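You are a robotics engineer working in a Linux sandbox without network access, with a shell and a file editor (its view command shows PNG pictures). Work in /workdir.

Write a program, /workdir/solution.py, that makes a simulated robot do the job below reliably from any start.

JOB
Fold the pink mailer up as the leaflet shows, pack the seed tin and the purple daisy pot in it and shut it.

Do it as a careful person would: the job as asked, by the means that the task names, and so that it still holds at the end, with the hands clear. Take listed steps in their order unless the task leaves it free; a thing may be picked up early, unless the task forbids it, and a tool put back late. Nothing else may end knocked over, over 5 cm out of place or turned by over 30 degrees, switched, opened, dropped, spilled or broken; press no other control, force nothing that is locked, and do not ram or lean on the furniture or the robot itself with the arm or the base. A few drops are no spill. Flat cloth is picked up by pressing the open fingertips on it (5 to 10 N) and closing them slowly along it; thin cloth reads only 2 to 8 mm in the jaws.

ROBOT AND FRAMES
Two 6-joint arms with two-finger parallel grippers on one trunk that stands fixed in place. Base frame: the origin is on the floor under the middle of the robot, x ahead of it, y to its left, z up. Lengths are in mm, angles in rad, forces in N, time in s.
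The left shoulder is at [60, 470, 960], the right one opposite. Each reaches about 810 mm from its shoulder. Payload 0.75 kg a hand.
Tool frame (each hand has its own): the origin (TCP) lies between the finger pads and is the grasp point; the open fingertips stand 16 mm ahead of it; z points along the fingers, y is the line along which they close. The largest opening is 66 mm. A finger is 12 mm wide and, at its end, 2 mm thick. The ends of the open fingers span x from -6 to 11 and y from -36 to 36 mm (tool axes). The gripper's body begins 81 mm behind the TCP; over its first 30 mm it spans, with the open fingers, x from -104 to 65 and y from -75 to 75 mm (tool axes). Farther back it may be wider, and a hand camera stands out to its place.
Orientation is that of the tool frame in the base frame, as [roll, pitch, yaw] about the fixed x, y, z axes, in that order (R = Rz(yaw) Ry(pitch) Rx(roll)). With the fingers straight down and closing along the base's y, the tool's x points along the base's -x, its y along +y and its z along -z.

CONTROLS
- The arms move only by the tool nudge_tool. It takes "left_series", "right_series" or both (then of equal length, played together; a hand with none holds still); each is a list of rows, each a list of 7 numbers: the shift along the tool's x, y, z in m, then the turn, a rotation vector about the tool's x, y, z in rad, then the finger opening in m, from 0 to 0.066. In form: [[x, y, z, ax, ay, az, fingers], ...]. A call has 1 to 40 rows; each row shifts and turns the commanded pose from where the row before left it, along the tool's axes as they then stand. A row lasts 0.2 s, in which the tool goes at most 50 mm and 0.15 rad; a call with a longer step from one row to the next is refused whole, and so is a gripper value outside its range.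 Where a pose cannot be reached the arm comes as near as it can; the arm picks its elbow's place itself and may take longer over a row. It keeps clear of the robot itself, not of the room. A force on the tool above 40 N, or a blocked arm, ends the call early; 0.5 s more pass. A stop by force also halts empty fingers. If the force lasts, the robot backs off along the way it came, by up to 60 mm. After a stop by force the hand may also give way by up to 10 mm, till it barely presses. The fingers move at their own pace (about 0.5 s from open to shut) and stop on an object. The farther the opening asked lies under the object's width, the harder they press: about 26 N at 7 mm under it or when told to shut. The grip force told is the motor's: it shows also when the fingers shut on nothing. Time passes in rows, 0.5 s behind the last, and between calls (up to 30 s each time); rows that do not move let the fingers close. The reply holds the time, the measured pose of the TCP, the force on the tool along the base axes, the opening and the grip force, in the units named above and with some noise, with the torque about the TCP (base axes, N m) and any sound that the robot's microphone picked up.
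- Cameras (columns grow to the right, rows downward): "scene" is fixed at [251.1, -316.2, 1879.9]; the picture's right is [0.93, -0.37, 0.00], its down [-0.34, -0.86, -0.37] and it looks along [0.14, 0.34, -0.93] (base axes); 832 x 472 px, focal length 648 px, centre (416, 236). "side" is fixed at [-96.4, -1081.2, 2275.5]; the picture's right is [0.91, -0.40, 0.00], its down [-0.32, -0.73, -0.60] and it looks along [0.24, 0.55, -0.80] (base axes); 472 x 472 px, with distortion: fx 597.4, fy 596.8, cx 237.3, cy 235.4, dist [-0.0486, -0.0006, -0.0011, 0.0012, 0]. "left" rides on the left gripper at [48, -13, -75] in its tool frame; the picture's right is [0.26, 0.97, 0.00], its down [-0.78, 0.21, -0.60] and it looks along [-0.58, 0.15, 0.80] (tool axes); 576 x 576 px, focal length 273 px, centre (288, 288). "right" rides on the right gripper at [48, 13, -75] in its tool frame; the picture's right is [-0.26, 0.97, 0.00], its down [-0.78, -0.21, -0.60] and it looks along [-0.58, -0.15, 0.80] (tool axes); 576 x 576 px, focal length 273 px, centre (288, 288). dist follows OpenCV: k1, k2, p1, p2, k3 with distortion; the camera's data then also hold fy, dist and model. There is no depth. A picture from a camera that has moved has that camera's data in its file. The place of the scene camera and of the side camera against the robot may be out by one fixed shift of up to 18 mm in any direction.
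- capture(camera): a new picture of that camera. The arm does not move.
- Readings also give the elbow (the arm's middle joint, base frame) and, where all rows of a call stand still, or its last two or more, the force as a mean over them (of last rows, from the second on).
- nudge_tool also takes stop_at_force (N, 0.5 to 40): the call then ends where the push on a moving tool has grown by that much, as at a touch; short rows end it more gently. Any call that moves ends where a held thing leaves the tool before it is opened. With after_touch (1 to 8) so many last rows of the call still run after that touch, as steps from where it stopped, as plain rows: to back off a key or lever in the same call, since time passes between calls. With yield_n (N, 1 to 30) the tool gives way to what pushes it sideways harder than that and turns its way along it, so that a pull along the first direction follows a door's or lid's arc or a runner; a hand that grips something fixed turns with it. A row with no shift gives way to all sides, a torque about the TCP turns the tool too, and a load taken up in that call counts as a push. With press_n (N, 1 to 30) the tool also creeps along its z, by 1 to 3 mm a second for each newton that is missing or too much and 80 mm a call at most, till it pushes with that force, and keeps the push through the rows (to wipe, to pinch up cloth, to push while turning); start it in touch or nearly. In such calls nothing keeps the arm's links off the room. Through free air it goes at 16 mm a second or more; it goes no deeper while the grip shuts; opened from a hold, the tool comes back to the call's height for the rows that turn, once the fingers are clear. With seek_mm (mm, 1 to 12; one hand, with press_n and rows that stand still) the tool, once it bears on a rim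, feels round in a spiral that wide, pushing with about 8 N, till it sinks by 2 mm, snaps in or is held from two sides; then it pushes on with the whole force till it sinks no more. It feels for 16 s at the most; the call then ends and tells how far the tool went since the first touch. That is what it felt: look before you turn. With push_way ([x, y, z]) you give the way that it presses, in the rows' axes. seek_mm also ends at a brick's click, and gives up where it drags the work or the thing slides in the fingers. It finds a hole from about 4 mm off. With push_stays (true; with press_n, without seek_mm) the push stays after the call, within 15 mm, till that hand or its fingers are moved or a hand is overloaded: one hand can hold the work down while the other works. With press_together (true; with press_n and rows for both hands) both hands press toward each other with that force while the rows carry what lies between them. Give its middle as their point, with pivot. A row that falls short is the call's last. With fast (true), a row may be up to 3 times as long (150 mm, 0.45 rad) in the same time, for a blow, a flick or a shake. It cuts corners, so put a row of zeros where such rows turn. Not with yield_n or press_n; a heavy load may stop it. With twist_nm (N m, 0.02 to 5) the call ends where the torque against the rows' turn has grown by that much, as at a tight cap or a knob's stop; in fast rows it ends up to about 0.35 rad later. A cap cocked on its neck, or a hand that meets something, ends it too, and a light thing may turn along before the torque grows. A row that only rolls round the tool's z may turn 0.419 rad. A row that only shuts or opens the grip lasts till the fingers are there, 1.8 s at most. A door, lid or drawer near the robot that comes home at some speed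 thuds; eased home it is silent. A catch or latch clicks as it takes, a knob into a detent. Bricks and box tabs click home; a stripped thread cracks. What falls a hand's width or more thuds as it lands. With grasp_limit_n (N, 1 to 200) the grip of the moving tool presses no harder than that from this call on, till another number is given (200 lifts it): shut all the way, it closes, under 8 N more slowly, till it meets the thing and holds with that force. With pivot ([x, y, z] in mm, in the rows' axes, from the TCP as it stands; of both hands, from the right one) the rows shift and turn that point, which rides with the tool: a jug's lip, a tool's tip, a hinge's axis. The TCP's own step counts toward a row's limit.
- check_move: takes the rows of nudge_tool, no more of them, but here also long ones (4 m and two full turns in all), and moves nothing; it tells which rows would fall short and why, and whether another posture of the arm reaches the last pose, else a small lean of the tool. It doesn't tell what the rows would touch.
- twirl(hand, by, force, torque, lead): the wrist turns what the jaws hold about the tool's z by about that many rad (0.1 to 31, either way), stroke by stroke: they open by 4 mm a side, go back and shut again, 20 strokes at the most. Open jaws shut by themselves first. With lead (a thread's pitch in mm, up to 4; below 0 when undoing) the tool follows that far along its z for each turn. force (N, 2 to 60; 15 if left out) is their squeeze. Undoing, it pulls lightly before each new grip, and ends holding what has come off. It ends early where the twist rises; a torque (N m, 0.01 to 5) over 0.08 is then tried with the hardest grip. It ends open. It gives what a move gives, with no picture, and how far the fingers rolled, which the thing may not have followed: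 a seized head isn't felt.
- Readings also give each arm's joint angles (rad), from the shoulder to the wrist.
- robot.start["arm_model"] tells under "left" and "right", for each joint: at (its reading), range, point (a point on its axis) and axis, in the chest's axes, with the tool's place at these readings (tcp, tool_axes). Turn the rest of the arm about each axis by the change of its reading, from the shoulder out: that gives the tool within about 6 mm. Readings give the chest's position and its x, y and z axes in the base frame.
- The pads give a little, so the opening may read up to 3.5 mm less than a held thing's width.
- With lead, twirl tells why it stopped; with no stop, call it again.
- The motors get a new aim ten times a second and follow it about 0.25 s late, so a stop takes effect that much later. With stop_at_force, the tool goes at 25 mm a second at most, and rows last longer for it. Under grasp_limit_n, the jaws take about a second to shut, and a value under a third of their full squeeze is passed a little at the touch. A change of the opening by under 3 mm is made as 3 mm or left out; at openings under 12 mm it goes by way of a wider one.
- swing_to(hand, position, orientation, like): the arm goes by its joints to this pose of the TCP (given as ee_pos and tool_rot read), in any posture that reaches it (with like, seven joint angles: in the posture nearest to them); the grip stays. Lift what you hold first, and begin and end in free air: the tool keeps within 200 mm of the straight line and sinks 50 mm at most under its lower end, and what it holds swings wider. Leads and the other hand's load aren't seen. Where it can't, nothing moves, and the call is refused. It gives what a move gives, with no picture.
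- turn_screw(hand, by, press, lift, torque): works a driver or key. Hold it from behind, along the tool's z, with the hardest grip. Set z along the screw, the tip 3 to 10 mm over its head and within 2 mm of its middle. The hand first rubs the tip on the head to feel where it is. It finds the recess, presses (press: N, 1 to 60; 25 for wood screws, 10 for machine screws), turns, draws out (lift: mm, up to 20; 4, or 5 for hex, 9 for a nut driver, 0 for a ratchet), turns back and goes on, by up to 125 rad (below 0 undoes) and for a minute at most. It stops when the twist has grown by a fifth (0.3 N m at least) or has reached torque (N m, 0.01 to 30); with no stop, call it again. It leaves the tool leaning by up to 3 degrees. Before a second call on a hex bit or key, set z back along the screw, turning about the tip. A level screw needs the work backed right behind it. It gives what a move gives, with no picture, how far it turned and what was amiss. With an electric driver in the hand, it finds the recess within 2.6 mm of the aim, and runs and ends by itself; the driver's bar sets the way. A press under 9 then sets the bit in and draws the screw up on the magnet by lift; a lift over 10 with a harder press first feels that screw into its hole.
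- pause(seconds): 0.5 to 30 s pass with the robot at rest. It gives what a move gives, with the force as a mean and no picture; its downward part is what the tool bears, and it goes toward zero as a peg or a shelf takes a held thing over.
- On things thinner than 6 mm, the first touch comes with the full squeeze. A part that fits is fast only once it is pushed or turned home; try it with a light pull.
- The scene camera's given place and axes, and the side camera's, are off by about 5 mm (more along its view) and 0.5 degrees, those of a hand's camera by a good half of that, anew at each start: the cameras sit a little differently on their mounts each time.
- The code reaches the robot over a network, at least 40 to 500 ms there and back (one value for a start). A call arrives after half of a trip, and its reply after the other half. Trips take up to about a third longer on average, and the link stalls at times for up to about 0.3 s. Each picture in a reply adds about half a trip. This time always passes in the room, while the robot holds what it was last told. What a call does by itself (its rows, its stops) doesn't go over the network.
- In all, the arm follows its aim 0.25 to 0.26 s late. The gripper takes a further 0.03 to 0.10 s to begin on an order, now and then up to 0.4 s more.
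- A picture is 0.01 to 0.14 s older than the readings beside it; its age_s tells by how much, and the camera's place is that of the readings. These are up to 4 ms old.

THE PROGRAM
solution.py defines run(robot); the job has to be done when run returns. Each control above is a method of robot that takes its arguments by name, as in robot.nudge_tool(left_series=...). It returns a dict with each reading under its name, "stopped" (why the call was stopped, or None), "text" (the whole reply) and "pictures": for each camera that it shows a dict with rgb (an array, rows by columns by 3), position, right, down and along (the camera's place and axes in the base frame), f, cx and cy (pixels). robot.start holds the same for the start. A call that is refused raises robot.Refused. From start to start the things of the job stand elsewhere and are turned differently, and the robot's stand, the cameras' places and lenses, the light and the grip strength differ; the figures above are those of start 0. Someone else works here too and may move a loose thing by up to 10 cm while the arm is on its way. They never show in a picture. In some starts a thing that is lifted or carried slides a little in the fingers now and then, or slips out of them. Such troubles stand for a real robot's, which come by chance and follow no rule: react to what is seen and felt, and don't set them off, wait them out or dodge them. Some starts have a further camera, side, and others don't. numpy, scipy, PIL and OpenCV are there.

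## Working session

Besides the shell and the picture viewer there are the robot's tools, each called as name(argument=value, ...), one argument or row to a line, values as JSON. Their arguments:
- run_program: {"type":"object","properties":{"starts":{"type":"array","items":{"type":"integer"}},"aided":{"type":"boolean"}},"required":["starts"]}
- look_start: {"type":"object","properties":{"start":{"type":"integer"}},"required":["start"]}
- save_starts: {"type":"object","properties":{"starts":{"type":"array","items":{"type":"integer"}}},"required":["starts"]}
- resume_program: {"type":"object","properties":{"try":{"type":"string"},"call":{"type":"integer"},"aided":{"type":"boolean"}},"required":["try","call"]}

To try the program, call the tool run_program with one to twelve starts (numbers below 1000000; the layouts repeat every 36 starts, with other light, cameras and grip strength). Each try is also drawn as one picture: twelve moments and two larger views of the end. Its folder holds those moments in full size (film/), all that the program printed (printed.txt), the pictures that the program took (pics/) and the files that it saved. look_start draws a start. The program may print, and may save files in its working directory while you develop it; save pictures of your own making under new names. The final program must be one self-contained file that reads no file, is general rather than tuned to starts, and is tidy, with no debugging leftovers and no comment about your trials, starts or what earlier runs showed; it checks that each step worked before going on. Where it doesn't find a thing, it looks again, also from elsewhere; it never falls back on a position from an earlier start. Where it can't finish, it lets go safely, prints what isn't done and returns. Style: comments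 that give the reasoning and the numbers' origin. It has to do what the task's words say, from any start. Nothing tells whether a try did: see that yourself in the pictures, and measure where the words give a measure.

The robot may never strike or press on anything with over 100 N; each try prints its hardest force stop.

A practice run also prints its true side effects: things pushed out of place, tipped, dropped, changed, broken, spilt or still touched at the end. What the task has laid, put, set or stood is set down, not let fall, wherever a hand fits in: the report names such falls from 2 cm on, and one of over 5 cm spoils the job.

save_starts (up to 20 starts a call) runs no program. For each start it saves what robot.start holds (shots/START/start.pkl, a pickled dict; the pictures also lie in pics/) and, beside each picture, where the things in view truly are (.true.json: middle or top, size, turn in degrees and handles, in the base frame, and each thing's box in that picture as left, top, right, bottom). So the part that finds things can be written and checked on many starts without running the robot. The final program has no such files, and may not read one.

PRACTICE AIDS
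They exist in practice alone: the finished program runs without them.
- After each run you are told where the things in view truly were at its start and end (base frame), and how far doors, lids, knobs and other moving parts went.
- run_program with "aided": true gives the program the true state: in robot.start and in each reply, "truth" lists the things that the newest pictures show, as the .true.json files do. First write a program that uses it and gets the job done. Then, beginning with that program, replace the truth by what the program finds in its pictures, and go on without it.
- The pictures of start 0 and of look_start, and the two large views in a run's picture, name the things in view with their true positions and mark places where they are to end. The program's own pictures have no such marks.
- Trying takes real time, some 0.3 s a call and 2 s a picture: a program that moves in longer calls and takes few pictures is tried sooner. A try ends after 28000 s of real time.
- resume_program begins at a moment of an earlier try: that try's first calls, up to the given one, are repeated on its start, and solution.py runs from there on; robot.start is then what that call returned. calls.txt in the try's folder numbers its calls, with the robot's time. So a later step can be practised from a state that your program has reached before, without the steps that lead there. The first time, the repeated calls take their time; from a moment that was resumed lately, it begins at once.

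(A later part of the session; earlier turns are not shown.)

```bash
cd /workdir; cat src/fake.py; cat src/dev.py; cat src/mk.sh src/all.sh; cat rep.sh
```

```text
"""dry run: checks reach and paths only"""
import pickle,sys,os,json,glob
D='/workdir/tmp/dry'+os.environ.get('D',''); os.makedirs(D,exist_ok=True); os.chdir(D); exec(open('/workdir/solution.py').read())
SAVE=False; RESUME=None; AIDED_LOOK=AIDED_THINGS=True; N=int(sys.argv[1])
class Fake:
    class Refused(Exception): pass
    def __init__(s,n):
        s.start=pickle.load(open(f'/workdir/shots/{n}/start.pkl','rb')); s.start['truth']=[t for f in glob.glob(f'/workdir/shots/{n}/pics/*.true.json') for t in json.load(open(f))['things'] if 'mailer' not in t['name']]
        s.r=dict(s.start); del s.r['truth']; s.r['text']=''; s.r['stopped']=None; s.n=0; s.rows=0
    def put(s,h,w):
        a=S.job.arms.arm[h]; q=a.aim-a.offset; p,R=forward(h,q); f=sys._getframe(); names=[]
        while f: names.append(f.f_code.co_name); f=f.f_back
        if w<1: w=2. if 'pinch' in names else 5. if 'squeeze' in names else 9. if 'fold_side' in names else w
        if w==20 and ('park' in names or 'pack' in names): w=49. if 'tin' in S.what else 40.
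        s.r.update({h+'_ee_pos':p,h+'_tool_rot':Rotation.from_matrix(R).as_euler('xyz'),h+'_joint angles':np.insert(q,2,0),h+'_width':w})
    def swing_to(s,**k): return dict(s.r)
    def nudge_tool(s,**k):
        s.n+=1; s.rows+=max(len(k.get(h+'_series',[])) for h in SIDE)
        for h in SIDE:
            for r in k.get(h+'_series',[]): assert np.linalg.norm(r[:3])<=.05 and np.linalg.norm(r[3:6])<=.15 and 0<=r[6]<=.0660001,r
            if h+'_series' in k: s.put(h,r[6]*1000)
        return dict(s.r)
    def capture(s,camera): return dict(s.r,pictures=s.start['pictures'])
    def pause(s,**k): return dict(s.r)
Eyes.view=lambda s,c:None; Eyes.sight=lambda s,h:NS.append(h)
def find_blank(s):
    c0,a=pickle.load(open('/workdir/tmp/poses.pkl','rb'))[N]; s.believe(np.r_[c0,np.degrees(a),np.zeros(len(CREASES))]); return True
Eyes.find_blank=find_blank
BARE=pickle.load(open('/workdir/tmp/rooms_new.pkl','rb'))[N]; LEAF=find_leaflet(BARE); LG=[99,'']; NS=[0]; LS={}
def finish(s): s.bare=BARE.copy(); s.arms.leaflet=LEAF
Eyes.finish_survey=finish; Eyes.calibrate=lambda s:None
_ex=Arms.exerted; Arms.exerted=lambda s,h:_ex(s,h) if 'survey' in S.job.done else vec(0,0,-20)
_row=Arm.command_for
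def row(s,q,*a):
    if abs(q-s.aim).max()>.3: print('JUMP',s.hand,S.n,s.aim,q)
    return _row(s,q,*a)
Arm.command_for=row; Arm.learn=lambda *a:None
V={'__name__':'v'}; exec(open('/workdir/dev/viz.py').read(),V); _play2=Arms.play
SW=[]
def play2(s,tracks,free=False,*a,**k):
    hit={}
    for h,t in tracks.items():
        for q,_,_ in t:
            b=arm_balls(h,q); g=(LEAF.gap(b[:,:3])-b[:,3]).min()
            if os.environ.get('LG') and g<8: LS[f'{h[0]} {S.what} {sys._getframe(2).f_code.co_name} ball{(LEAF.gap(b[:,:3])-b[:,3]).argmin()}']=min(round(g),LS.get(f'{h[0]} {S.what} {sys._getframe(2).f_code.co_name} ball{(LEAF.gap(b[:,:3])-b[:,3]).argmin()}',99))
            if g<LG[0]: LG[:]=round(g),f'{h[0]} {S.what} {sys._getframe(2).f_code.co_name}'
    for h,t in tracks.items():
        Q=np.array([q for q,_,_ in t]); tr=sys._getframe(1).f_code.co_name=='travel'; Q=Q[-1:] if tr else Q; m=np.minimum(Q-JOINT_RANGE[:,0],JOINT_RANGE[:,1]-Q).min(0)
        if os.environ.get('LIM') and (abs(Q[:,4]).min()<.3 or m.min()<.12): print('LIM',S.n+1,sys._getframe(2).f_code.co_name,h,'q5 %.2f'%abs(Q[:,4]).min(),'j%d %.2f'%(m.argmin()+1,m.min()))
    if RIGHT in tracks and not any(w in S.what for w in ('find','aside','pack')):
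        for q,w,_ in tracks[RIGHT]: SW.append((S.what,free,*forward(RIGHT,q),w))
    for h in (tracks if len(sys.argv)>2 and re.search(os.environ.get('WHAT',''),S.what) else ()):
        for q,w,_ in tracks[h][::2]:
            hands={o:(*s.aim(o),s.arm[o].width) for o in SIDE}; hands[h]=(*s.from_base(*forward(h,q)),w)
            for c in V['contacts'](dict(ang=S.job.angles,hands=hands,frame=(s.axes,s.origin)),float(os.environ.get('NEAR',1))):
                n,d=c.rsplit(' ',1)
                if (free and n[0]==h[0] and 'floor' not in n) or '-r.' in n or 'platform' in n or 'table' in n or re.search(os.environ.get('ALSO','zzz'),n): hit[n]=min(hit.get(n,99),int(d))
    hit={k:v for k,v in hit.items() if v<8}
    if hit: print('PATH',S.n+1,sys._getframe(2).f_code.co_name,hit)
    return _play2(s,tracks,free,*a,**k)
Arms.play=play2
_slide=Job.slide
def slide(s):
    if not hasattr(s,'at'): s.at=f'{s.things[TIN]} {s.things[POT]} {np.linalg.norm(s.things[TIN]-s.things[POT]):.0f}'
    _slide(s)
Job.slide=slide
if os.environ.get('OFF'):
    OFF=vec(*eval(os.environ['OFF'])); _sl=Job.slide
    def slide2(s):
        _sl(s); st=s.eyes.state(); st[:3]+=OFF; s.eyes.believe(st); s.done.add(tuple(s.place))
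    Job.slide=slide2; Job.put_in_place=lambda s,k:s.place is None or tuple(s.place) in s.done or s.slide()
f=Fake(N); run(f); builtins.print(N,f.n,[l.strip()[:170] for l in open('sum.txt') if not l.startswith('c') and not l.startswith('PATH')][:4],getattr(S.job,'at',''),'S',len(NS)-1,'LEAF',*LG,S.job.flat_place()[0].round())
if os.environ.get('SWEEP'):
    pickle.dump(SW,open('/workdir/tmp/sweep.pkl','wb'))

if LS: builtins.print(*LS.items(),sep='\n')


# ================= development wrapper =================
import pickle, builtins, os, sys, time, traceback, copy
np.set_printoptions(precision=1, suppress=True, linewidth=220)
AIDED_LOOK = True; AIDED_THINGS = True; SAVE = True; RESUME = None; STOP_AFTER = None; CHUNK = 0; BOTH = False
_out = open('out.txt', 'w'); _sum = open('sum.txt', 'w')
def log(*a): builtins.print(*a, file=_out, flush=True)
def print(*a): t = ' '.join(map(str, a)); t = t if 'CRASH' in t else t.split('\n')[0][:150]; log('#', t); builtins.print(t, file=_sum, flush=True)
TN = {'front wall': 'front', 'back wall': 'back', 'lid': 'lid', 'tuck flap': 'tuck'}
for _s in SIDE:
    TN.update({_s + ' outer wall': _s + ' outer', _s + ' wall top': _s + ' top', _s + ' inner wall': _s + ' inner',
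               _s + ' front ear': _s + ' front ear', _s + ' back ear': _s + ' back ear', _s + ' lid wing': _s + ' wing'})
def short(k): return ''.join(w[0] for w in k.split()).upper() if ' ' in k else k
class Spy:
    def __init__(s, robot):
        s.robot = robot; s.start = robot.start; s.Refused = robot.Refused; s.n = 0; s.ang = dict.fromkeys(CREASES, 0.0); s.things = {}; s.trace = []; s.pose = None; s.stale = []; s.job = None; s.what = ''; s.note(robot.start)
    def note(s, r):
        T = r.get('truth')
        if not T: return
        P = {'front wall': (-54, 0), 'back wall': (54, 0), 'left outer wall': (0, 83.4), 'right outer wall': (0, -83.4)}; a = []; b = []; yaw = s.pose[2] if s.pose is not None else 0
        for t in T:
            k = t['name'].replace('pink mailer ', ''); s.things[k] = t
            if k in TN: s.ang[TN[k]] = t['now']
            if k == 'pink mailer': a.append((0, 0)); b.append(t['centre'][:2]); yaw = t['yaw'] + 90
            if k in P: a.append(P[k]); b.append(t['pivot'][:2])
        if a:
            a = np.array(a, float); b = np.array(b); da = a - a.mean(0); db = b - b.mean(0)
            ang = np.arctan2((da[:, 0] * db[:, 1] - da[:, 1] * db[:, 0]).sum(), (da * db).sum()) if len(a) > 2 else np.radians(yaw)
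            s.pose = vec(*(b.mean(0) - yawed(ang)[:2, :2] @ a.mean(0)), np.degrees(ang))
        seen = {TN[t['name'][12:]]: t for t in T if t['name'][12:] in TN}; s.stale = [k for k in s.ang if k not in seen]
        for wall, kids in (('back', ('lid', 'left back ear', 'right back ear')), ('front', ('left front ear', 'right front ear')), ('left outer', ('left top',)), ('right outer', ('right top',))):
            for k in kids:
                if wall in s.stale and k in seen and s.pose is not None:
                    Rb = yawed(np.radians(s.pose[2])); X = Rb.T @ (vec(*seen[k]['pivot']) - vec(*s.pose[:2], 741.4))
                    out = np.cross(vec(0, 0, 1), vec(*PANELS[wall][2], 0)); a = np.degrees(np.arctan2(X[2], (X - vec(*PANELS[wall][1], 0)) @ out))
                    if 'ear' in k:
                        ax = Rb.T @ vec(*seen[k]['axis']); ax = ax * np.sign(ax[2] if abs(ax[2]) > .1 else (ax @ out) * (X - vec(*PANELS[wall][1], 0)) @ out); a = np.degrees(np.arctan2(ax[2], ax @ out))
                    s.ang[wall] = a; s.stale.remove(wall)
    gauge = (np.eye(2), np.zeros(2), 0.)
    def g(s, p): return s.gauge[0] @ vec(*p[:2]) + s.gauge[1]
    def state(s): return None if s.pose is None else vec(*s.g(s.pose), s.pose[2] + s.gauge[2], *s.ang.values())
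    def __getattr__(s, name):
        def f(**k):
            r = getattr(s.robot, name)(**k); s.n += 1; s.note(r)
            for l in r.get('text', '').split('\n'):
                if any(w in l for w in ('short', 'sound', 'heard', 'left the tool', 'stopped')): print('   >>', s.n, l[:160])
                elif re.sub(r'[-\d.]+', '', l)[:60] not in SEEN: SEEN.add(re.sub(r'[-\d.]+', '', l)[:60]); s.n > 3 and 'tru' not in l[:12] and log('   TEXT', s.n, l[:200])
            return r
        return f
    def show(s, tag, hands):
        A = s.job.arms; o = f'{s.n} {tag}'
        for h in [h for h in SIDE if h in hands or (BOTH and s.job.holding[h])]:
            a = A.arm[h]; o += f" |{h[0]} {np.round(A.tip(h)).astype(int)} e{np.round(A.miss(h)).astype(int)} F{np.round(A.axes.T @ a.force).astype(int)}" + (f' w{a.opening:.1f}' if .5 < a.opening < 65 else '')
        box = None
        if s.pose is not None:
            box = (vec(*s.g(s.pose), 741.4), s.pose[2] + s.gauge[2], s.things.get('pink mailer', {}).get('tilt', 0)); d = A.axes.T @ (box[0] - A.origin); y = box[1] - s.job.eyes.state()[2]
            if max(abs(d[:2]).max(), abs(y) * 1.5, box[2]) > 1.5: o += f' box({d[0]:.0f},{d[1]:.0f},{y:.0f},t{box[2]})'
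        ang = s.ang if s.pose is not None else s.job.angles
        if not hasattr(s.job, 'shown'): s.job.shown = dict.fromkeys(CREASES, 0)
        ch = {k: round(v) for k, v in ang.items() if abs(v - s.job.shown[k]) >= 1.5}; s.job.shown.update(ch)
        log(re.sub(r'\[ +', '[', re.sub(' +', ' ', o)), *[f'{short(k)}={v}' for k, v in ch.items()])
        s.trace.append(dict(n=s.n, tag=tag, ang=dict(ang), box=box, frame=(A.axes, A.origin), hands={h: (*A.pose(h), A.arm[h].opening) for h in SIDE}, q={h: A.arm[h].aim for h in SIDE}))
S = None; SEEN = set()
_play = Arms.play
def play(self, tracks, free=False, rest=0, **k):
    f = sys._getframe(1); names = []
    while f and f.f_code.co_name != 'until': names.append(f.f_code.co_name); f = f.f_back
    tag = '.'.join([n for n in names if n not in ('move', '<lambda>', 'play')][:2][::-1])
    n = len(next(iter(tracks.values())))
    try:
        if CHUNK and not free and n > CHUNK:
            for i in range(0, n, CHUNK):
                r = _play(self, {h: t[i:i + CHUNK] for h, t in tracks.items()}, free, rest * (i + CHUNK >= n), **k)
                if i + CHUNK < n: S.show(tag + '~', tracks)
            return r
        return _play(self, tracks, free, rest, **k)
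    finally:
        for h in tracks:
            if abs(tracks[h][-1][0] - self.arm[h].offset - self.arm[h].q).max() > .15: print('   BRANCH', S.n, tag, tracks[h][-1][0] - self.arm[h].offset, self.arm[h].q)
        if not (tag.endswith('settle') or tag.startswith('stand_by')): S.show(tag, tracks)
Arms.play = play
_shoot = Eyes.shoot
def shoot(self, camera):
    p = _shoot(self, camera); S.shots[camera] = p; return p
Eyes.shoot = shoot
def dump(kind, eyes, views, **more):
    if SAVE:
        pics = {c: dict(f=S.shots[c]['f'], cx=S.shots[c]['cx'], cy=S.shots[c]['cy'], png=cv2.imencode('.png', np.asarray(S.shots[c]['rgb']))[1], axes=v[0], place=v[1], slack=v[2]) for c, v in views.items()}
        pickle.dump(dict(kind=kind, what=S.what, n=S.n, pics=pics, truth=S.state(), stale=S.stale, things={k: dict(S.things[k], centre=[*S.g(S.things[k]['centre']), S.things[k]['centre'][2]]) for k in THINGS if k in S.things}, gauge=S.gauge,
                         hands={h: (*a.pose(), a.opening, a.q + a.offset) for h, a in eyes.arms.arm.items()}, **more), open(f'look{S.n:04d}.pkl', 'wb'))
_sight = Eyes.sight
def sight(self, hand):
    ok = _sight(self, hand); S.views = {}
    if ok: dump('sight', self, {hand: (*self.arms.to_base(*self.sightings[-1][3])[::-1], (0.1, 25))}, after=self.state(), sighting=self.sightings[-1][:4])
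    log(S.n, 'SIGHT', hand, ok, self.state()[:3], np.degrees(self.arms.arm[hand].offset)); return ok
Eyes.sight = sight
_view = Eyes.view
def view(self, camera):
    v = _view(self, camera); S.views[camera] = (v.axes, v.place, v.slack); return v
Eyes.view = view
_look = getattr(Eyes, 'look', None)
def look(self, hands, unsure, moved):
    before = self.state(); S.views = {}; t0 = time.process_time(); ok = False
    try:
        if AIDED_LOOK:
            for c in ['scene', *SIDE]: self.view(c)
            t = S.state()
            if t is not None: self.believe(t)
            ok = True
        else: ok = _look(self, hands, unsure, moved)
    finally:
        dump('look', self, S.views, before=before, after=self.state(), free=hands, unsure=unsure, moved=moved)
        t, e = S.state(), self.state()
        o = f'{S.n} LOOK {e[:3]} ' + ' '.join(f'{short(k)}={self.angles[k]:.0f}' for k in (unsure if len(unsure) < 8 else CREASES))
        if t is not None and not AIDED_LOOK:
            o += f' | err {(e - t)[:3]} ' + ' '.join(f'{short(k)}{d:+.0f}' + '?' * (k in S.stale) for k, d in zip(CREASES, (e - t)[3:]) if abs(d) > 2.5) + f' {time.process_time() - t0:.1f}s'
        log(o, '' if ok else 'FAILED')
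        if not ok or (t is not None and 'survey' in S.job.done and (abs(e - t) > np.r_[4, 4, 2, [99 if k in S.stale else 15 for k in CREASES]]).any()): print('   L', re.sub(r'LOOK.*\|', '', o), '' if ok else 'FAILED')
    return ok
Eyes.look = look
_thing = getattr(Eyes, 'find_thing', None)
def find_thing(self, name, views=None):
    if views is not None:
        p = _thing(self, name, views) if not AIDED_THINGS else None
        if p is not None and np.linalg.norm(p - S.job.things[name]) > 12: print('   MOVED', S.n, name, S.job.things[name], p, *([S.g(S.things[name]['centre'])] if name in S.things else []))
        return p
    S.views = {}; p = None
    try:
        if AIDED_THINGS:
            for c in ['scene', RIGHT]: self.view(c)
            p = S.g(S.things[name]['centre']) if S.pose is not None or name not in S.job.things else S.job.things[name]
        else: p = _thing(self, name)
    finally:
        dump('thing', self, S.views, name=name, after=self.state()); log(S.n, 'THING', name, p, *(['err', p - S.g(S.things[name]['centre'])] if name in S.things and p is not None else []))
    return p
Eyes.find_thing = find_thing
def run(robot):
    global S
    S = Spy(robot); S.shots = {}; S.views = {}; job = S.job = Job(S); skip = None
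    if RESUME:
        d = pickle.load(open('/workdir/runs/' + RESUME + '.pkl', 'rb')); S.n = d['n']; skip = d['what']
        for h in SIDE: job.arms.arm[h].__dict__.update(d['arm'][h])
        job.arms.reframe(*d['frame']); job.angles.update(d['eyes'].pop('angles')); job.eyes.__dict__.update(d['eyes']); job.holding.update(d['holding']); job.things = type('D', (dict,), {'__missing__': lambda s, k: vec(0, 0)})(d['things']); job.done.update(d['done'])
        S.ang.update({k: d['ang'][k] for k in S.stale}); S.things = {**d['sthings'], **S.things}; S.gauge = d['gauge']
    try:
        for i, part in enumerate(job.plan()):
            if skip:
                if part[0] == skip: skip = None
                continue
            S.what = part[0]; log('--', part[0]); t0 = time.process_time(); job.until(*part)
            t = S.state() if S.state() is not None else job.eyes.state()
            print(f'c{S.n}', part[0], *([np.round(t[:3]).astype(int)] + [f'{short(k)}={a:.0f}' for k, a in zip(CREASES, t[3:]) if abs(a - getattr(job, 'told', {}).get(k, 0)) > 3])); job.told = dict(zip(CREASES, t[3:]))
            if part[0] == 'find the mailer' and S.pose is not None:
                print('   cal', *[np.degrees(a.offset) for a in job.arms.arm.values()], len(job.eyes.sightings), 'err', (job.eyes.state() - t)[:3], 'leaflet', job.arms.leaflet.foot[:2], job.flat_place())
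                if S.pose is not None: e = job.eyes.state(); Q = yawed(np.radians(e[2] - S.pose[2]))[:2, :2]; S.gauge = (Q, e[:2] - Q @ S.pose[:2], e[2] - S.pose[2])
                if SAVE: pickle.dump(dict(bare=job.eyes.bare), open('map.pkl', 'wb'))
            pickle.dump(dict(n=S.n, what=part[0], arm={h: a.__dict__ for h, a in job.arms.arm.items()}, frame=(job.arms.origin, job.arms.axes), holding=job.holding, things=dict(job.things), done=job.done, ang=S.ang, sthings=S.things, gauge=S.gauge,
                             eyes={k: v for k, v in job.eyes.__dict__.items() if k not in ('robot', 'arms', 'views', 'overview', 'sightings')}), open(f'c{S.n}.pkl', 'wb'))
            if part[0] == STOP_AFTER: break
    except Unfinished as what:
        print('NOT DONE', what)
    except Exception:
        print('CRASH', traceback.format_exc()[-900:])
    pickle.dump(S.trace, open('trace.pkl', 'wb'))
# sh src/mk.sh 'python settings'  -> dev solution ; sh src/mk.sh final -> clean solution
cd /workdir; cat src/1_kin.py src/2_model.py src/3_arm.py src/4_see.py src/5_job.py > solution.py
if [ "$1" != final ]; then cat src/dev.py >> solution.py; [ -f src/exp.py ] && cat src/exp.py >> solution.py; printf '%s\n' "$1" >> solution.py; fi
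python3 -m py_compile solution.py
export OMP_NUM_THREADS=1 OPENBLAS_NUM_THREADS=1; cd /workdir
(for n in $(seq 0 2 35); do D=a python3 src/fake.py $n $1; grep PATH tmp/drya/sum.txt; done > tmp/d0.txt 2>&1 &  for n in $(seq 1 2 35); do D=b python3 src/fake.py $n $1;  grep PATH tmp/dryb/sum.txt; done > tmp/d1.txt 2>&1; wait); cat tmp/d0.txt tmp/d1.txt | sed 's/.JUMP[^,]*]\x27//' | cut -c1-200
for d in runs/$1_start*; do echo "== ${d#runs/} $(tail -1 $d/sum.txt | cut -c1-60) $(grep -c . $d/calls.txt)"; grep -v '^c[0-9]' $d/sum.txt | grep -v 'sound\|heard\|ALL DONE\|   cal \|left the tool' | cut -c1-${2:-150} | head -${3:-8}; done
```

```bash
cd /workdir; grep -n 'WORK_PLACE\|self\.place\|flat_place\|, place' src/[1-5]*.py | cut -c1-190; grep -n 'def believe' -A12 src/4_see.py; grep -n 'def state' -A6 src/4_see.py; grep -v '^c\|click' runs/090_start450/sum.txt | head -20
```

```text
src/4_see.py:64:    def hit(self, place, rays):
src/4_see.py:66:        start = np.einsum('pji,pj->pi', self.turns, place - self.shifts).astype(np.float32)[:, :, None]
src/4_see.py:90:    def __init__(self, picture, axes, place, slack):
src/4_see.py:91:        self.axes, self.place, self.slack = axes, place, slack
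src/4_see.py:112:        seen = (points - self.place) @ self.axes
src/4_see.py:119:        ahead = (points - self.place) @ self.axes[:, 2] > 30
src/4_see.py:141:        stray = (np.cross(self.place - leaflet.foot, rays) @ leaflet.axes[:, 1] < 0).sum()
src/4_see.py:157:        points = points + CARD / 2 * face * np.sign(((self.place - points) * face).sum(1, keepdims=True))
src/4_see.py:160:        sharp = RIM_IS_CUT[rims] | ((out * (self.place - points)).sum(1) < 40)
src/4_see.py:161:        shown = sharp & self.within(points, pixels) & (shape.hit(self.place, self.rays(middle - 1.2 * across)) == panels)
src/4_see.py:162:        beyond = shape.hit(self.place, self.rays(middle[shown] + 3 * across[shown]))
src/4_see.py:409:        (axes, place), (p, R) = given_pose(picture), self.arms.arm[hand].measured
src/4_see.py:446:    def in_box(self, place):
src/5_job.py:8:WORK_PLACE = vec(391, 20)
src/5_job.py:64:        self.place, self.leeway = None, 1       # where the mailer should lie for the present step
src/5_job.py:74:                          *[(*place, TABLE + THINGS[name][1] / 2, 25) for name, place in self.things.items() if name != but]])
src/5_job.py:76:    def on_table(self, place):
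src/5_job.py:115:        for name, place in self.things.items():
src/5_job.py:187:    def hold_front(self, hand, place=None):
src/5_job.py:311:    def flat_place(self):
src/5_job.py:317:    def in_the_way(self, places, margin=0):
src/5_job.py:319:        u, v = np.moveaxis(places - WORK_PLACE, -1, 0)
src/5_job.py:321:        for state in np.linspace(self.eyes.state()[:3], (*self.flat_place(), 0), 8) if self.angles['back'] < 15 else ():
src/5_job.py:326:    def spare_reach(self, name, places):
src/5_job.py:397:        place, others = self.things[name], [place for other, place in self.things.items() if other != name]
src/5_job.py:403:        off_wing = WORK_PLACE[1] - MAP[..., 1]      # under 165 mm, the hand that packs will hardly get past the lid's wing
src/5_job.py:419:        dip = THINGS[name][3] - 14 * (self.spare_reach(name, place) < 0)
src/5_job.py:431:    def ways_to_stand(self, place, heading):
src/5_job.py:459:    def stand_pot_up(self, place, heading):
src/5_job.py:476:        for name in self.things if self.place is not None else ():
src/5_job.py:484:        for _ in range(3 if self.place is not None else 0):
src/5_job.py:485:            off = abs(self.eyes.state()[:3] - (*self.place, 0))
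src/5_job.py:494:                self.hold_front(RIGHT, self.place)
src/5_job.py:512:                    for x, y, heading in np.linspace(state, (*self.place, 0), 6)]
src/5_job.py:523:        arms.reframe(vec(*self.place, TABLE), np.eye(3))
src/5_job.py:831:            self.hold_front(LEFT, WORK_PLACE + (0, 130))
src/5_job.py:835:        self.place = WORK_PLACE + (0, 20)
src/5_job.py:840:        _, _, low, dip, heading, place = THINGS[name]
src/5_job.py:952:        self.place, self.leeway = self.flat_place(), 1.5
src/5_job.py:955:        self.place, self.leeway = WORK_PLACE, 1
src/5_job.py:976:        self.place = WORK_PLACE
401:    def believe(self, state):
402-        self.arms.reframe(vec(*state[:2], TABLE), yawed(np.radians(state[2])))
403-        self.angles.update(zip(CREASES, state[3:]))
404-
405-    def shoot(self, camera):
406-        return self.robot.capture(camera=camera)['pictures'][camera]
407-
408-    def on_tool(self, hand, picture):
409-        (axes, place), (p, R) = given_pose(picture), self.arms.arm[hand].measured
410-        return R.T @ axes, R.T @ (place - p)
411-
412-    def view(self, camera):
413-        picture = self.shoot(camera)
397:    def state(self):
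398-        axes = self.arms.axes
399-        return vec(*self.arms.origin[:2], np.degrees(np.arctan2(axes[1, 0], axes[0, 0])), *self.angles.values())
400-
401-    def believe(self, state):
402-        self.arms.reframe(vec(*state[:2], TABLE), yawed(np.radians(state[2])))
403-        self.angles.update(zip(CREASES, state[3:]))
   cal [ 0.  -0.5 -0.3  0.5  0.2  0.1] [-1.1 -0.1 -0.4  3.1  1.6  3.6] 10 err [-1.3  0.   0. ] leaflet [568.  12.] [283.  30.]
   >> 137 right hand out of reach, approached as far as the arm can: row 5 (row 5: the arm would meet the robot's body; short by 5.0 mm and 0.017 rad)
trying again to raise the back wall: an arm fell short of its pose
   >> 147 right hand out of reach, approached as far as the arm can: row 4 (row 4: the arm would meet the robot's body; short by 5.0 mm and 0.017 rad)
trying again to raise the back wall: an arm fell short of its pose
   >> 158 right hand out of reach, approached as far as the arm can: row 4 (row 4: the arm would meet the robot's body; short by 8.0 mm and 0.017 rad)
trying again to raise the back wall: an arm fell short of its pose
   >> 169 right hand out of reach, approached as far as the arm can: row 5 (row 5: the arm would meet the robot's body; short by 8.0 mm and 0.017 rad)
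trying again to raise the back wall: an arm fell short of its pose
   >> 178 right hand out of reach, approached as far as the arm can: row 4 (row 4: the arm would meet the robot's body; short by 4.0 mm and 0.017 rad)
trying again to raise the back wall: an arm fell short of its pose
   >> 189 right hand out of reach, approached as far as the arm can: row 1 (row 1: the arm would meet the robot's body; short by 9.0 mm and 0.017 rad)
trying again to raise the back wall: an arm fell short of its pose
NOT DONE raise the back wall
```

```bash
cd /workdir; cat src/4_see.py
```

```text
# ---------------------------------------------------------------- seeing

NAMES = list(PANELS)
CREASES = NAMES[1:]
TABLE_COLOUR = vec(118, 140, 163)
CAMERA_ON_HAND = vec(48, -13, -75)
RIM_STEP = 4.0
# The angles at which each kind of crease can come to rest, and how a side wall's three
# creases do so together: flat, lifted, sprung open after its fold, and latched.
SWING = {'front': (0, 103), 'back': (0, 103), 'lid': (-24, 97), 'tuck': (-6, 115), 'outer': (0, 91),
         'ear': (-36, 121), 'wing': (-12, 115)}
SIDE_WALL_SHAPES = ((0, 0, 0), (27, 10, 9), (46, 15, 10), (46, 45, 66), (90, 85, 94))


def rim_points():
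    """Points along the rim of every panel, the outward direction there, and the panel."""
    rows = []
    for i, name in enumerate(NAMES):
        a = np.array(PANELS[name][3], float)
        b = np.roll(a, -1, 0)
        way = np.sign((a[:, 0] * b[:, 1] - a[:, 1] * b[:, 0]).sum())
        for p, q in zip(a, b):
            count, d = max(1, int(np.linalg.norm(q - p) / RIM_STEP)), unit(q - p)
            rows += [(*(p + (q - p) * (k + 0.5) / count), 0, way * d[1], -way * d[0], 0, i) for k in range(count)]
    rows = np.array(rows)
    return rows[:, :3], rows[:, 3:6], rows[:, 6].astype(int)


def panel_map():
    """Which panel lies at each half millimetre of the flat blank."""
    labels = np.full((1280, 1280), -1, np.int16)
    for i, name in enumerate(NAMES):
        cv2.fillPoly(labels, [np.round(np.array(PANELS[name][3]) * 16 + 5116).astype(np.int32)], i, shift=3)
    return labels


def hangs_on(name, crease):
    return name == crease or (name is not None and hangs_on(PANELS[name][0], crease))


RIM, RIM_OUT, RIM_PANEL = rim_points()
CORNERS = np.array([(*corner, face * CARD / 2) for name in NAMES for face in (1, -1) for corner in PANELS[name][3]])
CORNER_PANEL = np.array([i for i, name in enumerate(NAMES) for _ in 2 * PANELS[name][3]])
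PANEL_MAP = panel_map()
RIM_IS_CUT = PANEL_MAP[tuple((2 * (RIM + RIM_OUT)[:, 1::-1] + 640).astype(int).T)] < 0
HANGS_ON = np.array([[hangs_on(name, crease) for crease in CREASES] for name in NAMES])


class Shape:
    """The mailer in the base frame. Its state is x, y, heading and the creases' angles, in mm and degrees."""

    def __init__(self, state):
        self.state = state
        self.origin, self.axes = vec(*state[:2], TABLE), yawed(np.radians(state[2]))
        poses = panel_poses(dict(zip(CREASES, state[3:])))
        self.turns = self.axes @ np.array([poses[name][0] for name in NAMES])
        self.shifts = np.array([poses[name][1] for name in NAMES]) @ self.axes.T + self.origin

    def place(self, points, panels):
        return np.einsum('nij,nj->ni', self.turns[panels], points) + self.shifts[panels]

    def hit(self, place, rays):
        """The panel that each ray from this place meets first, or -1."""
        start = np.einsum('pji,pj->pi', self.turns, place - self.shifts).astype(np.float32)[:, :, None]
        way = self.turns.transpose(0, 2, 1).astype(np.float32) @ rays.T.astype(np.float32)
        far = -start[:, 2] / (way[:, 2] + 1e-9)
        cell = np.clip(2 * (start[:, :2] + far[:, None] * way[:, :2]) + 640, 0, 1279).astype(np.int32)
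        far[(far < 0) | (PANEL_MAP[cell[:, 1], cell[:, 0]] != np.arange(len(NAMES))[:, None])] = np.inf
        return np.where(far.min(0) < np.inf, far.argmin(0), -1)

    def rates(self, points, panels):
        """How points on these panels move with each number of the state."""
        pivots = np.array([self.turns[i] @ vec(*PANELS[name][1], 0) + self.shifts[i] for i, name in enumerate(NAMES) if i])
        axes = np.array([self.turns[i] @ vec(*PANELS[name][2], 0) for i, name in enumerate(NAMES) if i])
        folds = np.cross(axes, points[:, None] - pivots) * HANGS_ON[panels][:, :, None]
        turns = np.concatenate([np.cross(UP, points - self.origin)[:, None], folds], 1)
        return np.concatenate([np.tile(np.eye(3)[:2], (len(points), 1, 1)), np.radians(turns)], 1)


def sample(image, pixels):
    pixels = pixels.astype(np.float32)
    return cv2.remap(image, pixels[..., 0], pixels[..., 1], cv2.INTER_LINEAR, borderValue=0)


class View:
    """A picture, with its camera's pose and how far that may be out (rad, mm)."""

    def __init__(self, picture, axes, place, slack):
        self.axes, self.place, self.slack = axes, place, slack
        self.f, self.centre = picture['f'], vec(picture['cx'], picture['cy']) - 0.5
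        rgb = cv2.GaussianBlur(np.asarray(picture['rgb'], np.float32), (0, 0), 0.7)
        bluish = rgb[(rgb[..., 2] > rgb[..., 0] + 15) & (rgb[..., 1] > 70)]
        cast = (np.median(bluish, 0) / TABLE_COLOUR if len(bluish) > 2000 else np.ones(3)).astype(np.float32)
        # The table tells the camera's tint. The test for card bears 3 % of it; the rest is taken out where nothing is clipped.
        tint = cast / cast[1]
        r, g, b = np.where(rgb > 250, rgb, np.minimum(rgb * tint.clip(0.97, 1.03) / tint, 255)).transpose(2, 0, 1)
        # The card's red exceeds its green by a quarter in full light and by nearly half in shade; glare bleaches it.
        least = np.minimum(r * np.interp(r, [30, 170, 230], [0.3, 0.14, 0.08]), 0.5 * (255 - g)) + 3
        self.card = ((r - g > least) & (g > 0.33 * r) & (r > 25) & (g - b < 0.25 * (r - g))).astype(np.float32)
        self.pink = (r + b) / 2 - g
        self.white = rgb.min(2) > 240       # overexposed, so of no known colour
        self.rgb = rgb / cast
        r, g, b = self.rgb.transpose(2, 0, 1)
        self.table = ((b - r > 0.07 * b + 2) & (g > r) & (g > 40)).astype(np.float32)
        # The room is brown and green. Grey may be a hand in front of the mailer, so it tells nothing.
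        self.evidence = self.card - np.maximum(self.table, (g - b > 0.13 * g + 2) & (g > 30)) * (1 - self.card)
        self.shade = np.log(g + 15)

    def project(self, points):
        seen = (points - self.place) @ self.axes
        return self.centre + self.f * seen[..., :2] / np.maximum(seen[..., 2:], 1)

    def rays(self, pixels):
        return np.c_[(pixels - self.centre) / self.f, np.ones(len(pixels))] @ self.axes.T

    def within(self, points, pixels):
        ahead = (points - self.place) @ self.axes[:, 2] > 30
        return ahead & (pixels > 3).all(-1) & (pixels < vec(*self.card.shape[::-1]) - 4).all(-1)

    def silhouette(self, shape):
        mask = np.zeros(self.card.shape, np.uint8)
        pixels = np.round(self.project(shape.place(CORNERS, CORNER_PANEL)) * 8).clip(-1e5, 1e5).astype(np.int32)
        for outline in np.split(pixels, np.flatnonzero(np.diff(CORNERS[:, 2])) + 1):
            cv2.fillPoly(mask, [outline], 1, shift=3)
        return mask

    def cover(self, shape):
        """The card that this shape would cover, less the background, in pixels."""
        mask = self.silhouette(shape)
        return cv2.mean(self.evidence, mask)[0] * cv2.countNonZero(mask)

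    def misfit(self, shape, leaflet):
        """The share of the shape that is seen as background, or as card that sticks out of it; and the share seen as card."""
        mask = self.silhouette(shape)
        core, around = cv2.erode(mask, np.ones((5, 5))) > 0, cv2.dilate(mask, np.ones((7, 7))) > 0
        patches = cv2.connectedComponents(self.card.astype(np.uint8))[1]
        rays = self.rays(np.argwhere(np.isin(patches, patches[core & (self.card > 0)]) & ~around)[:, ::-1])
        # The leaflet's drawings are pink too, so only what is seen in front of its foot counts.
        stray = (np.cross(self.place - leaflet.foot, rays) @ leaflet.axes[:, 1] < 0).sum()
        # A hand in front of the mailer can mirror the blue table with a tenth of its area; twice that is let pass.
        wrong = (self.evidence[core] < 0).sum() + stray - 0.2 * (self.evidence[core] == 0).sum()
        return vec(wrong, self.card[core].sum()) / (core.sum() + 1)

    def edges(self, shape, rims=slice(None)):
        """The rims of the panels' faces that this camera should see: their points, panels, pixels, outward
        directions and lengths in the picture, and the panel seen beyond each (-1 for none)."""
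        panels = RIM_PANEL[rims]
        points, turns = shape.place(RIM[rims], panels), shape.turns[panels]
        out, face = np.einsum('nij,nj->ni', turns, RIM_OUT[rims]), turns[:, :, 2]
        middle = self.project(points)
        along = self.project(points + np.cross(face, out)) - middle
        length = np.linalg.norm(along, axis=1, keepdims=True) + 1e-9
        across = along[:, ::-1] * (1, -1) / length
        across *= np.sign(((self.project(points + out) - middle) * across).sum(1, keepdims=True))
        points = points + CARD / 2 * face * np.sign(((self.place - points) * face).sum(1, keepdims=True))
        pixels = self.project(points)
        # A crease that is turned toward the camera shows no sharp rim.
        sharp = RIM_IS_CUT[rims] | ((out * (self.place - points)).sum(1) < 40)
        shown = sharp & self.within(points, pixels) & (shape.hit(self.place, self.rays(middle - 1.2 * across)) == panels)
        beyond = shape.hit(self.place, self.rays(middle[shown] + 3 * across[shown]))
        return points[shown], panels[shown], pixels[shown], across[shown], length[shown, 0], beyond

    def outline(self, shape, rims):
        """How well those of these rims that lie in front of other card fall on steps in brightness, in pixels."""
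        _, panels, pixels, across, length, beyond = self.edges(shape, rims)
        inner = (beyond >= 0) & (np.linalg.norm(shape.turns[panels, :, 2] - shape.turns[beyond, :, 2], axis=1) > 0.4)
        if not inner.any():
            return 0
        line = pixels[inner, None] + across[inner, None] * vec(-3, -1.5, 1.5, 4.5)[:, None]
        shade, on_card = sample(self.shade, line), sample(self.card, line)[:, [0, 3]].min(1)
        return RIM_STEP * length[inner] @ (on_card * (np.minimum(abs(shade[:, 2] - shade[:, 1]) / 0.25, 1) - 0.3))

    def match(self, shape, reach):
        """Rim points that have a step from card to background within `reach` pixels, and where that is."""
        points, panels, pixels, across, _, beyond = self.edges(shape)
        if not len(points):
            return points, panels, pixels, across
        steps = np.arange(-reach - 3, reach + 4.6, 0.5)
        line = pixels[:, None] + across[:, None] * steps[:, None]
        pink, evidence, steps = sample(self.pink, line), sample(self.evidence, line), steps[6:-9]
        fall = (pink[:, 4:-11] - pink[:, 8:-7]) * (evidence[:, :-15] > 0.5) * (evidence[:, 15:] < -0.5)
        best, rows = np.argmax(fall / (1 + (steps / reach) ** 2), 1), np.arange(len(fall))
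        near = np.clip(best[:, None] + np.arange(-3, 4), 0, len(steps) - 1)
        weight = np.maximum(fall[rows[:, None], near], 0) ** 2 + 1e-6
        found = pixels + across * ((weight * steps[near]).sum(1) / weight.sum(1))[:, None]
        good = (beyond < 0) & (fall[rows, best] > 4)
        return points[good], panels[good], found[good], across[good]


def fit(views, state, spread, reaches):
    """Moves the mailer's state and the views' cameras till the rims lie on the pictures'
    edges. `spread` tells how far each number of the state may be out. Returns the new
    state and the number of rim points that then fit to within a pixel."""
    spread = np.concatenate([spread] + [np.repeat(view.slack, 3) for view in views])
    moved, size, state = np.zeros(len(spread)), len(state), state.copy()
    for reach in reaches:
        shape, rows, misses = Shape(state), [], []
        for i, view in enumerate(views):
            points, panels, found, across = view.match(shape, reach)
            seen = (points - view.place) @ view.axes
            slope = view.f / seen[:, 2:] * np.c_[across, -(across * seen[:, :2]).sum(1) / seen[:, 2]] @ view.axes.T
            row = np.zeros((len(points), len(spread)))
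            row[:, :size] = np.einsum('nkj,nj->nk', shape.rates(points, panels), slope)
            row[:, size + 6 * i:size + 6 * i + 6] = np.c_[np.cross(slope, points - view.place), -slope]
            rows.append(row * spread)
            misses.append(((view.project(points) - found) * across).sum(1))
        rows, misses, step = np.vstack(rows), np.concatenate(misses), np.zeros(len(spread))
        for scale in (reach / 2, reach / 4, reach / 6):
            weight = 1 / (1 + ((misses + rows @ step) / max(scale, 0.5)) ** 2) ** 2 / max(scale, 1)
            step = -np.linalg.solve(rows.T @ (rows * weight[:, None]) + np.eye(len(spread)), rows.T @ (weight * misses) + moved)
        moved += step
        change = step * spread
        state += change[:size]
        for view, own in zip(views, change[size:].reshape(-1, 6)):
            view.axes, view.place = turn(own[:3]) @ view.axes, view.place + own[3:]
    return state, int((abs(misses + rows @ step) < 1).sum())


def climb(score, state, indices, step):
    """Pattern search in these numbers of the state, with steps halved down to 2 mm, or a degree."""
    best = score(state)
    while step >= 2:
        guesses = [state + sign * step / (1 if i < 2 else 2.5) * np.eye(len(state))[i] for i in indices for sign in (1, -1)]
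        scores = [score(guess) for guess in guesses]
        if max(scores) > best:
            best, state = max(scores), guesses[np.argmax(scores)]
        else:
            step /= 2
    return state


def measure(views, expected, unsure, moved, locked):
    """The state that best explains the views. The mailer's place and the unsure creases are
    searched for by the area that they cover; then all is fitted to the edges."""
    def cover(state):
        shape = Shape(state)
        return sum(view.cover(shape) for view in views)

    def score(state, i):
        shape, rims = Shape(state), HANGS_ON[RIM_PANEL, i - 3]
        # Of two states that look alike, the expected one wins.
        return sum(view.cover(shape) + 4 * view.outline(shape, rims) for view in views) - 1.5 * abs(state - expected)[3:].sum()

    def with_values(indices, values):
        guess = state.copy()
        guess[indices] = values
        return guess

    state = expected.copy()
    indices = [3 + i for i, name in enumerate(CREASES) if name in unsure and name not in locked and name.split()[-1] in SWING]
    if moved > 40:
        shifts = np.mgrid[-120:121:30, -120:121:30, -30:31:15].reshape(3, -1).T
        state = max((with_values([0, 1, 2], expected[:3] + shift) for shift in shifts), key=cover)
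    for sweep in range(3 if moved > 40 else 2 if indices else 1):
        state = climb(cover, state, (0, 1, 2), 4 if sweep or moved < 10 else 16)
        for i in indices:
            name, guesses = CREASES[i - 3], [state]
            if name.endswith('outer'):
                guesses += [with_values([i, i + 1, i + 2], shape) for shape in SIDE_WALL_SHAPES]
                state = max(guesses, key=lambda guess: score(guess, i))
            if sweep < 1 + (moved > 40):
                guesses = [state] + [with_values(i, angle) for angle in np.arange(*SWING[name.split()[-1]], 6.0)]
                state = max(guesses, key=lambda guess: score(guess, i))
            state = climb(lambda guess: score(guess, i), state, [i], 8)
    spread = np.r_[5, 5, 2, [0.3 if name in locked else 5 if name in unsure else 2 for name in CREASES]]
    return fit(views, state, spread, (8, 6, 4, 3, 2))[0]


CELL = 4.0
MAP = np.mgrid[60:900:CELL, -520:620:CELL].transpose(1, 2, 0)


def from_above(view, image, height=0.0):
    """What a view shows of a level plane over the table, cell by cell."""
    points = np.dstack([MAP, np.full(MAP.shape[:2], TABLE + height)])
    pixels = view.project(points)
    return sample(image, np.where(view.within(points, pixels)[..., None], pixels, -9))


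def search(views, state):
    """Where on the table, at any heading, the flat blank's outline covers most card and
    least table. Returns that state and the share of the outline that was seen as card."""
    evidence = sum(from_above(view, view.card - view.table) for view in views).clip(-1, 1)
    best = (-np.inf, state)
    for heading in range(-180, 180, 3):
        stencil = np.zeros((151, 151), np.float32)
        for _, _, _, outline in PANELS.values():
            corners = np.array(outline) @ yawed(np.radians(heading))[:2, :2].T / CELL + 75
            cv2.fillPoly(stencil, [np.round(corners[:, ::-1] * 8).astype(np.int32)], 1, shift=3)
        score = cv2.filter2D(evidence, -1, stencil / stencil.sum(), borderType=cv2.BORDER_CONSTANT)
        if score.max() > best[0]:
            best = (score.max(), np.r_[MAP[np.unravel_index(score.argmax(), score.shape)], heading, state[3:]])
    return best[1], best[0]


def find_leaflet(bare):
    """The leaflet's foot shows on the map as a straight edge of its width, with bare table before and beside it."""
    best, (x, y) = (0.5, None), CELL * np.mgrid[-60:61, -60:61]
    for heading in range(-36, 37, 3):
        behind, along = x * cos(heading) + y * sin(heading), y * cos(heading) - x * sin(heading)
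        foot = (abs(behind - 12) < 12) & (abs(along) < 210)
        around = (abs(behind) < 24) & (abs(along) < 226) & ~foot
        score = cv2.filter2D(bare - 0.5, -1, around / around.sum() - foot / foot.sum(), borderType=cv2.BORDER_CONSTANT)
        score[(abs(MAP[..., 1]) > 380) | (MAP[..., 0] > 860)] = 0      # there the table's own edges look alike
        if score.max() > best[0]:
            best = (score.max(), Leaflet(MAP[np.unravel_index(score.argmax(), score.shape)], heading))
    if best[1] is None:
        raise Trouble('the leaflet is not in sight')
    return best[1]


def thing_colours(view):
    """Where a view shows terracotta, something pale, and the pot's purple."""
    r, g, b = view.rgb.transpose(2, 0, 1)
    return np.array([(r - g > 0.22 * r + 2) & (g - b > 0.02 * r),
                     (g > 70) & (abs(r - g - 0.07 * r) < 0.13 * r) & (b < 1.06 * r) & (b - g < 0.05 * g) | view.white,
                     (b > 1.35 * g + 5) & (r > 1.1 * g) & (b > 0.95 * r)], np.float32)


def find_disc(view, radius, height, hollow, where):
    """Both things show from above as a pale round rim: the pot round its terracotta inside, the tin as a
    full disc. Returns the best such place among the cells `where`, and the share of its rim that is a step in brightness."""
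    filling, distance = thing_colours(view)[0 if hollow else 1], CELL * np.hypot(*np.mgrid[-10:11, -10:11])
    inside, around = (cv2.filter2D(from_above(view, filling, height), -1, zone / zone.sum())
                      for zone in (distance < radius - 6, abs(distance - radius - 9) < 5))
    # At a grazing angle, anything on the far wall can look round.
    steep = np.linalg.norm(MAP - view.place[:2], axis=2) < 1.5 * (view.place[2] - TABLE - height)
    promise = (inside - around) * (inside > 0.5) * steep * where
    ring, best = np.array([(cos(a), sin(a), 0) for a in range(0, 360, 10)]), (None, 0)
    # The rim stands out best from the pink card in green, and from the blue table in red.
    shades = (view.shade, np.log(view.rgb[..., 0] + 15))
    # Flecks and glare on the table are pale too, so several places are tried.
    for _ in range(6):
        if promise.max() < 0.2:
            break
        place = MAP[np.unravel_index(promise.argmax(), promise.shape)]
        promise[np.linalg.norm(MAP - place, axis=2) < 20] = 0
        centres = vec(*place, TABLE + height) + np.mgrid[-12:13, -12:13, :1].reshape(3, -1).T
        radii = (0.55 * radius, radius - 3.5, radius - 1.8, radius + 2.2)
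        middle, *rim, outside = (view.project(centres[:, None] + ring * r) for r in radii)
        step = np.max([sample(shade, inner) - sample(shade, outside) for shade in shades for inner in rim], 0)
        share = np.tanh(step / 0.15).mean(1) * (sample(filling, middle).mean(1) > 0.6)
        if share.max() > best[1]:
            best = (centres[share > share.max() - 0.03, :2].mean(0), share.max())
    return best


def find_lying_pot(view):
    """The place and the heading (from mouth to foot) at which the pot on its side best covers its
    colours, and the share that it covers. It rests on collar and foot, so it slopes by 13 degrees."""
    clay, pale, purple = thing_colours(view)
    seeds = cv2.blur(from_above(view, purple, 25), (7, 7))
    if seeds.max() < 0.1:
        return None, None, 0
    seed = MAP[np.unravel_index(seeds.argmax(), seeds.shape)]
    centres = vec(*seed, TABLE + 18.5) + np.mgrid[-24:25:2, -24:25:2, :1].reshape(3, -1).T
    ring, best = np.array([(cos(a), sin(a), 0) for a in range(0, 360, 20)]), (None, None, 0)
    # Rings on mouth, collar and body (with its pale daisies): how far toward the foot, radius, width, normals, colours.
    rings = [(-18, 6, 8, -UP, clay), (-18, 14, 7, -UP, clay), *[(z, 21, 4.5, ring, pale) for z in (-16, -11)],
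             *[(z, 17.3 - z / 7, 6, ring, purple + 0.5 * pale) for z in (-5, 1, 7, 13)]]
    for heading in range(-180, 180, 6):
        axes, covered, area = pointing(heading, 13), 0, 0
        sight = unit(view.place - centres.mean(0)) @ axes
        for z, radius, width, normals, colours in rings:
            shown = radius * width * np.maximum(normals @ sight, 0) * np.ones(len(ring))
            covered = covered + sample(colours, view.project(centres[:, None] + (radius * ring + z * UP) @ axes.T)) @ shown
            area += shown.sum()
        if covered.max() / area > best[2]:
            best = (centres[covered.argmax(), :2], heading, covered.max() / area)
    return best


def given_pose(picture):
    u, _, vt = np.linalg.svd(np.column_stack([picture['right'], picture['down'], picture['along']]))
    return u @ vt, np.array(picture['position'], float)


def camera_pose(tool, on_tool, mount):
    p, R = tool
    return R @ turn(mount[:3]) @ on_tool[0], p + R @ (on_tool[1] + mount[3:])


class Eyes:
    """The cameras, their calibration, and what they have shown of the mailer."""

    def __init__(self, robot, arms):
        self.robot, self.arms = robot, arms
        self.mount = {hand: np.zeros(6) for hand in SIDE}
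        self.scene = None               # the scene camera's pose, once it has been set by the blank
        self.overview = self.bare = None
        self.angles = dict.fromkeys(CREASES, 0.0)
        self.locked = set()             # creases that a latched side wall holds
        self.views, self.sightings, self.touches = [], [], []

    def state(self):
        axes = self.arms.axes
        return vec(*self.arms.origin[:2], np.degrees(np.arctan2(axes[1, 0], axes[0, 0])), *self.angles.values())

    def believe(self, state):
        self.arms.reframe(vec(*state[:2], TABLE), yawed(np.radians(state[2])))
        self.angles.update(zip(CREASES, state[3:]))

    def shoot(self, camera):
        return self.robot.capture(camera=camera)['pictures'][camera]

    def on_tool(self, hand, picture):
        (axes, place), (p, R) = given_pose(picture), self.arms.arm[hand].measured
        return R.T @ axes, R.T @ (place - p)

    def view(self, camera):
        picture = self.shoot(camera)
        if camera == 'scene':
            return View(picture, *(self.scene or given_pose(picture)), (0.0003, 0.3))
        pose = camera_pose(self.arms.arm[camera].pose(), self.on_tool(camera, picture), self.mount[camera])
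        return View(picture, *pose, (0.004, 1.0))

    def look(self, cameras, unsure, moved):
        """Measures the mailer. If it is not as expected, everything about it is searched for. Returns whether it was found."""
        views = self.views = [self.view(camera) for camera in cameras]
        for doubts in ((unsure, moved), (CREASES, 100)):
            state = measure(views, self.state(), *doubts, self.locked)
            wrong, seen = np.array([view.misfit(Shape(state), self.arms.leaflet) for view in views]).T
            if wrong.max() < 0.07 and seen.max() > 0.3:
                self.believe(state)
                return True
        return False

    def find_thing(self, name, views=None):
        """Where a thing stands, if these views, or new ones by the right hand and the scene camera, show it well.
        Flecks and glare on the table reach a share of 0.75. In the box there is nothing else, and less of the rim shows."""
        diameter, height = THINGS[name][:2]
        on_table = cv2.blur(self.bare.astype(np.float32), (33, 33)) > 0.45      # mostly table for 65 mm around
        in_reach = np.linalg.norm(MAP - shoulder(RIGHT)[:2], axis=2) < 810
        for view in views or map(self.view, (RIGHT, 'scene')):
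            place, share = find_disc(view, diameter / 2, height, name == POT, on_table & in_reach)
            if share > 0.84 or share > 0.6 and self.in_box(place):
                return place

    def find_fallen_pot(self):
        """The place and heading of the pot if the right hand sees it lying. Standing, it reaches a share of 0.55."""
        place, heading, share = find_lying_pot(self.view(RIGHT))
        return (place, heading) if share > 0.65 else None

    def in_box(self, place):
        return (abs(self.arms.from_base(vec(*place, TABLE), np.eye(3))[0][:2]) < (45, 65)).all()

    def sight(self, hand):
        """Finds the hand's camera against the flat blank, for the calibration."""
        picture, arm, state = self.shoot(hand), self.arms.arm[hand], self.state()
        on_tool = self.on_tool(hand, picture)
        view = View(picture, *camera_pose(arm.pose(), on_tool, self.mount[hand]), (0.1, 25))
        count = fit([view], state, np.zeros(len(state)), (50, 40, 30, 20, 12, 8, 5, 3, 2, 2))[1]
        if count >= 100:
            self.sightings.append((hand, arm.q, on_tool, self.arms.from_base(view.place, view.axes), picture))
            self.calibrate()
        return count >= 100

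    def calibrate(self):
        """The joints read some degrees off, and the shoulders and the hands' cameras sit some millimetres off,
        the same all through a start. These errors and the blank's place are what best explains all sightings and touches."""
        state = self.state()
        spread = np.r_[30, 30, 3, np.tile(np.r_[[0.02] * 3, [0.06] * 3, 4, 3, 1.5, 0.005, 0.005, [0.005] * 3, [2.5] * 3], 2)]

        def parts(change):
            return {hand: (own[:6], seat_of(hand, own[6:11]), own[11:]) for hand, own in zip(SIDE, change[3:].reshape(2, -1))}

        def misses(x):
            change, errors, out = x * spread, parts(x * spread), [x]
            origin, axes = vec(*(state[:2] + change[:2]), TABLE), yawed(np.radians(state[2] + change[2]))
            for hand, q, on_tool, (place, seen), _ in self.sightings:
                offset, seat, mount = errors[hand]
                tool = seated(hand, q + offset, seat)
                R, c = camera_pose(tool, on_tool, mount)
                error, ahead = axes @ seen @ R.T, 90 * tool[1][:, 2]
                out += [(origin + axes @ place + error @ ahead - c - ahead) / 0.7, turn_of(error) / 0.004]
            for hand, q in self.touches:
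                p, R = seated(hand, q + errors[hand][0], errors[hand][1])
                out.append([((p + R @ HEEL)[2] - TABLE - ON_CARD) / 0.4])
            return np.concatenate(out)

        change = least_squares(misses, np.zeros(len(spread)), loss='soft_l1', f_scale=2).x * spread
        for hand, (offset, seat, mount) in parts(change).items():
            self.arms.arm[hand].recalibrate(offset, seat)
            self.mount[hand] = mount
        state[:3] += change[:3]
        scene = self.scene and self.arms.from_base(*self.scene[::-1])
        self.believe(state)
        self.scene = scene and self.arms.to_base(*scene)[::-1]

    def find_blank(self):
        """The scene camera alone places the blank better than the hands' do before their calibration."""
        flat = np.zeros(3 + len(CREASES))
        self.overview = self.view('scene')
        state, share = search([self.overview], flat)
        if share < 0.55:
            state, share = search([self.view(hand) for hand in SIDE], flat)
        if share >= 0.55:
            self.believe(state)
        return share >= 0.55

    def finish_survey(self):
        """Sets the scene camera by the blank, maps where the table is bare and finds the leaflet."""
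        if min(sum(sighting[0] == hand for sighting in self.sightings) for hand in SIDE) < 3:
            raise Trouble('the hands had too few good views of the blank')
        scene, state = self.view('scene'), self.state()
        scene.slack = (0.01, 12)
        before, after = (search([view], state)[0] for view in (self.overview, scene))
        if np.linalg.norm((after - before)[:3]) > 9:
            raise Trouble('the blank has been moved')
        fit([scene], state, 0 * state, (20, 14, 10, 6, 4, 3, 2, 2))
        self.scene = (scene.axes, scene.place)

        def vote(view):
            return from_above(view, 2 * view.table + np.minimum(view.evidence, 0))

        votes = vote(scene)
        for _, _, _, pose, picture in self.sightings:       # one at a time, as a view takes ten times its picture's memory
            votes += vote(View(picture, *self.arms.to_base(*pose)[::-1], (0, 0)))
        self.bare = (votes > 0.5) | (from_above(scene, scene.silhouette(Shape(state)).astype(np.float32)) > 0)
        self.arms.leaflet = find_leaflet(self.bare)

    def room(self, things):
        """For each cell, how far it is to the table's edge or to anything but the mailer and these things."""
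        patches = cv2.connectedComponents((~self.bare).astype(np.uint8))[1]
        small = np.bincount(patches.ravel())[patches] * CELL ** 2 < 70 ** 2
        for place in things:
            # Seen from a low camera, a thing also hides a small patch of the table behind it.
            distance = np.linalg.norm(MAP - place, axis=2)
            self.bare |= (distance < 32) | small & np.isin(patches, patches[distance < 60])
        solid = cv2.morphologyEx(self.bare.astype(np.uint8), cv2.MORPH_OPEN, np.ones((3, 3)))
        return CELL * cv2.distanceTransform(cv2.morphologyEx(solid, cv2.MORPH_CLOSE, np.ones((5, 5))), cv2.DIST_L2, 5)
```

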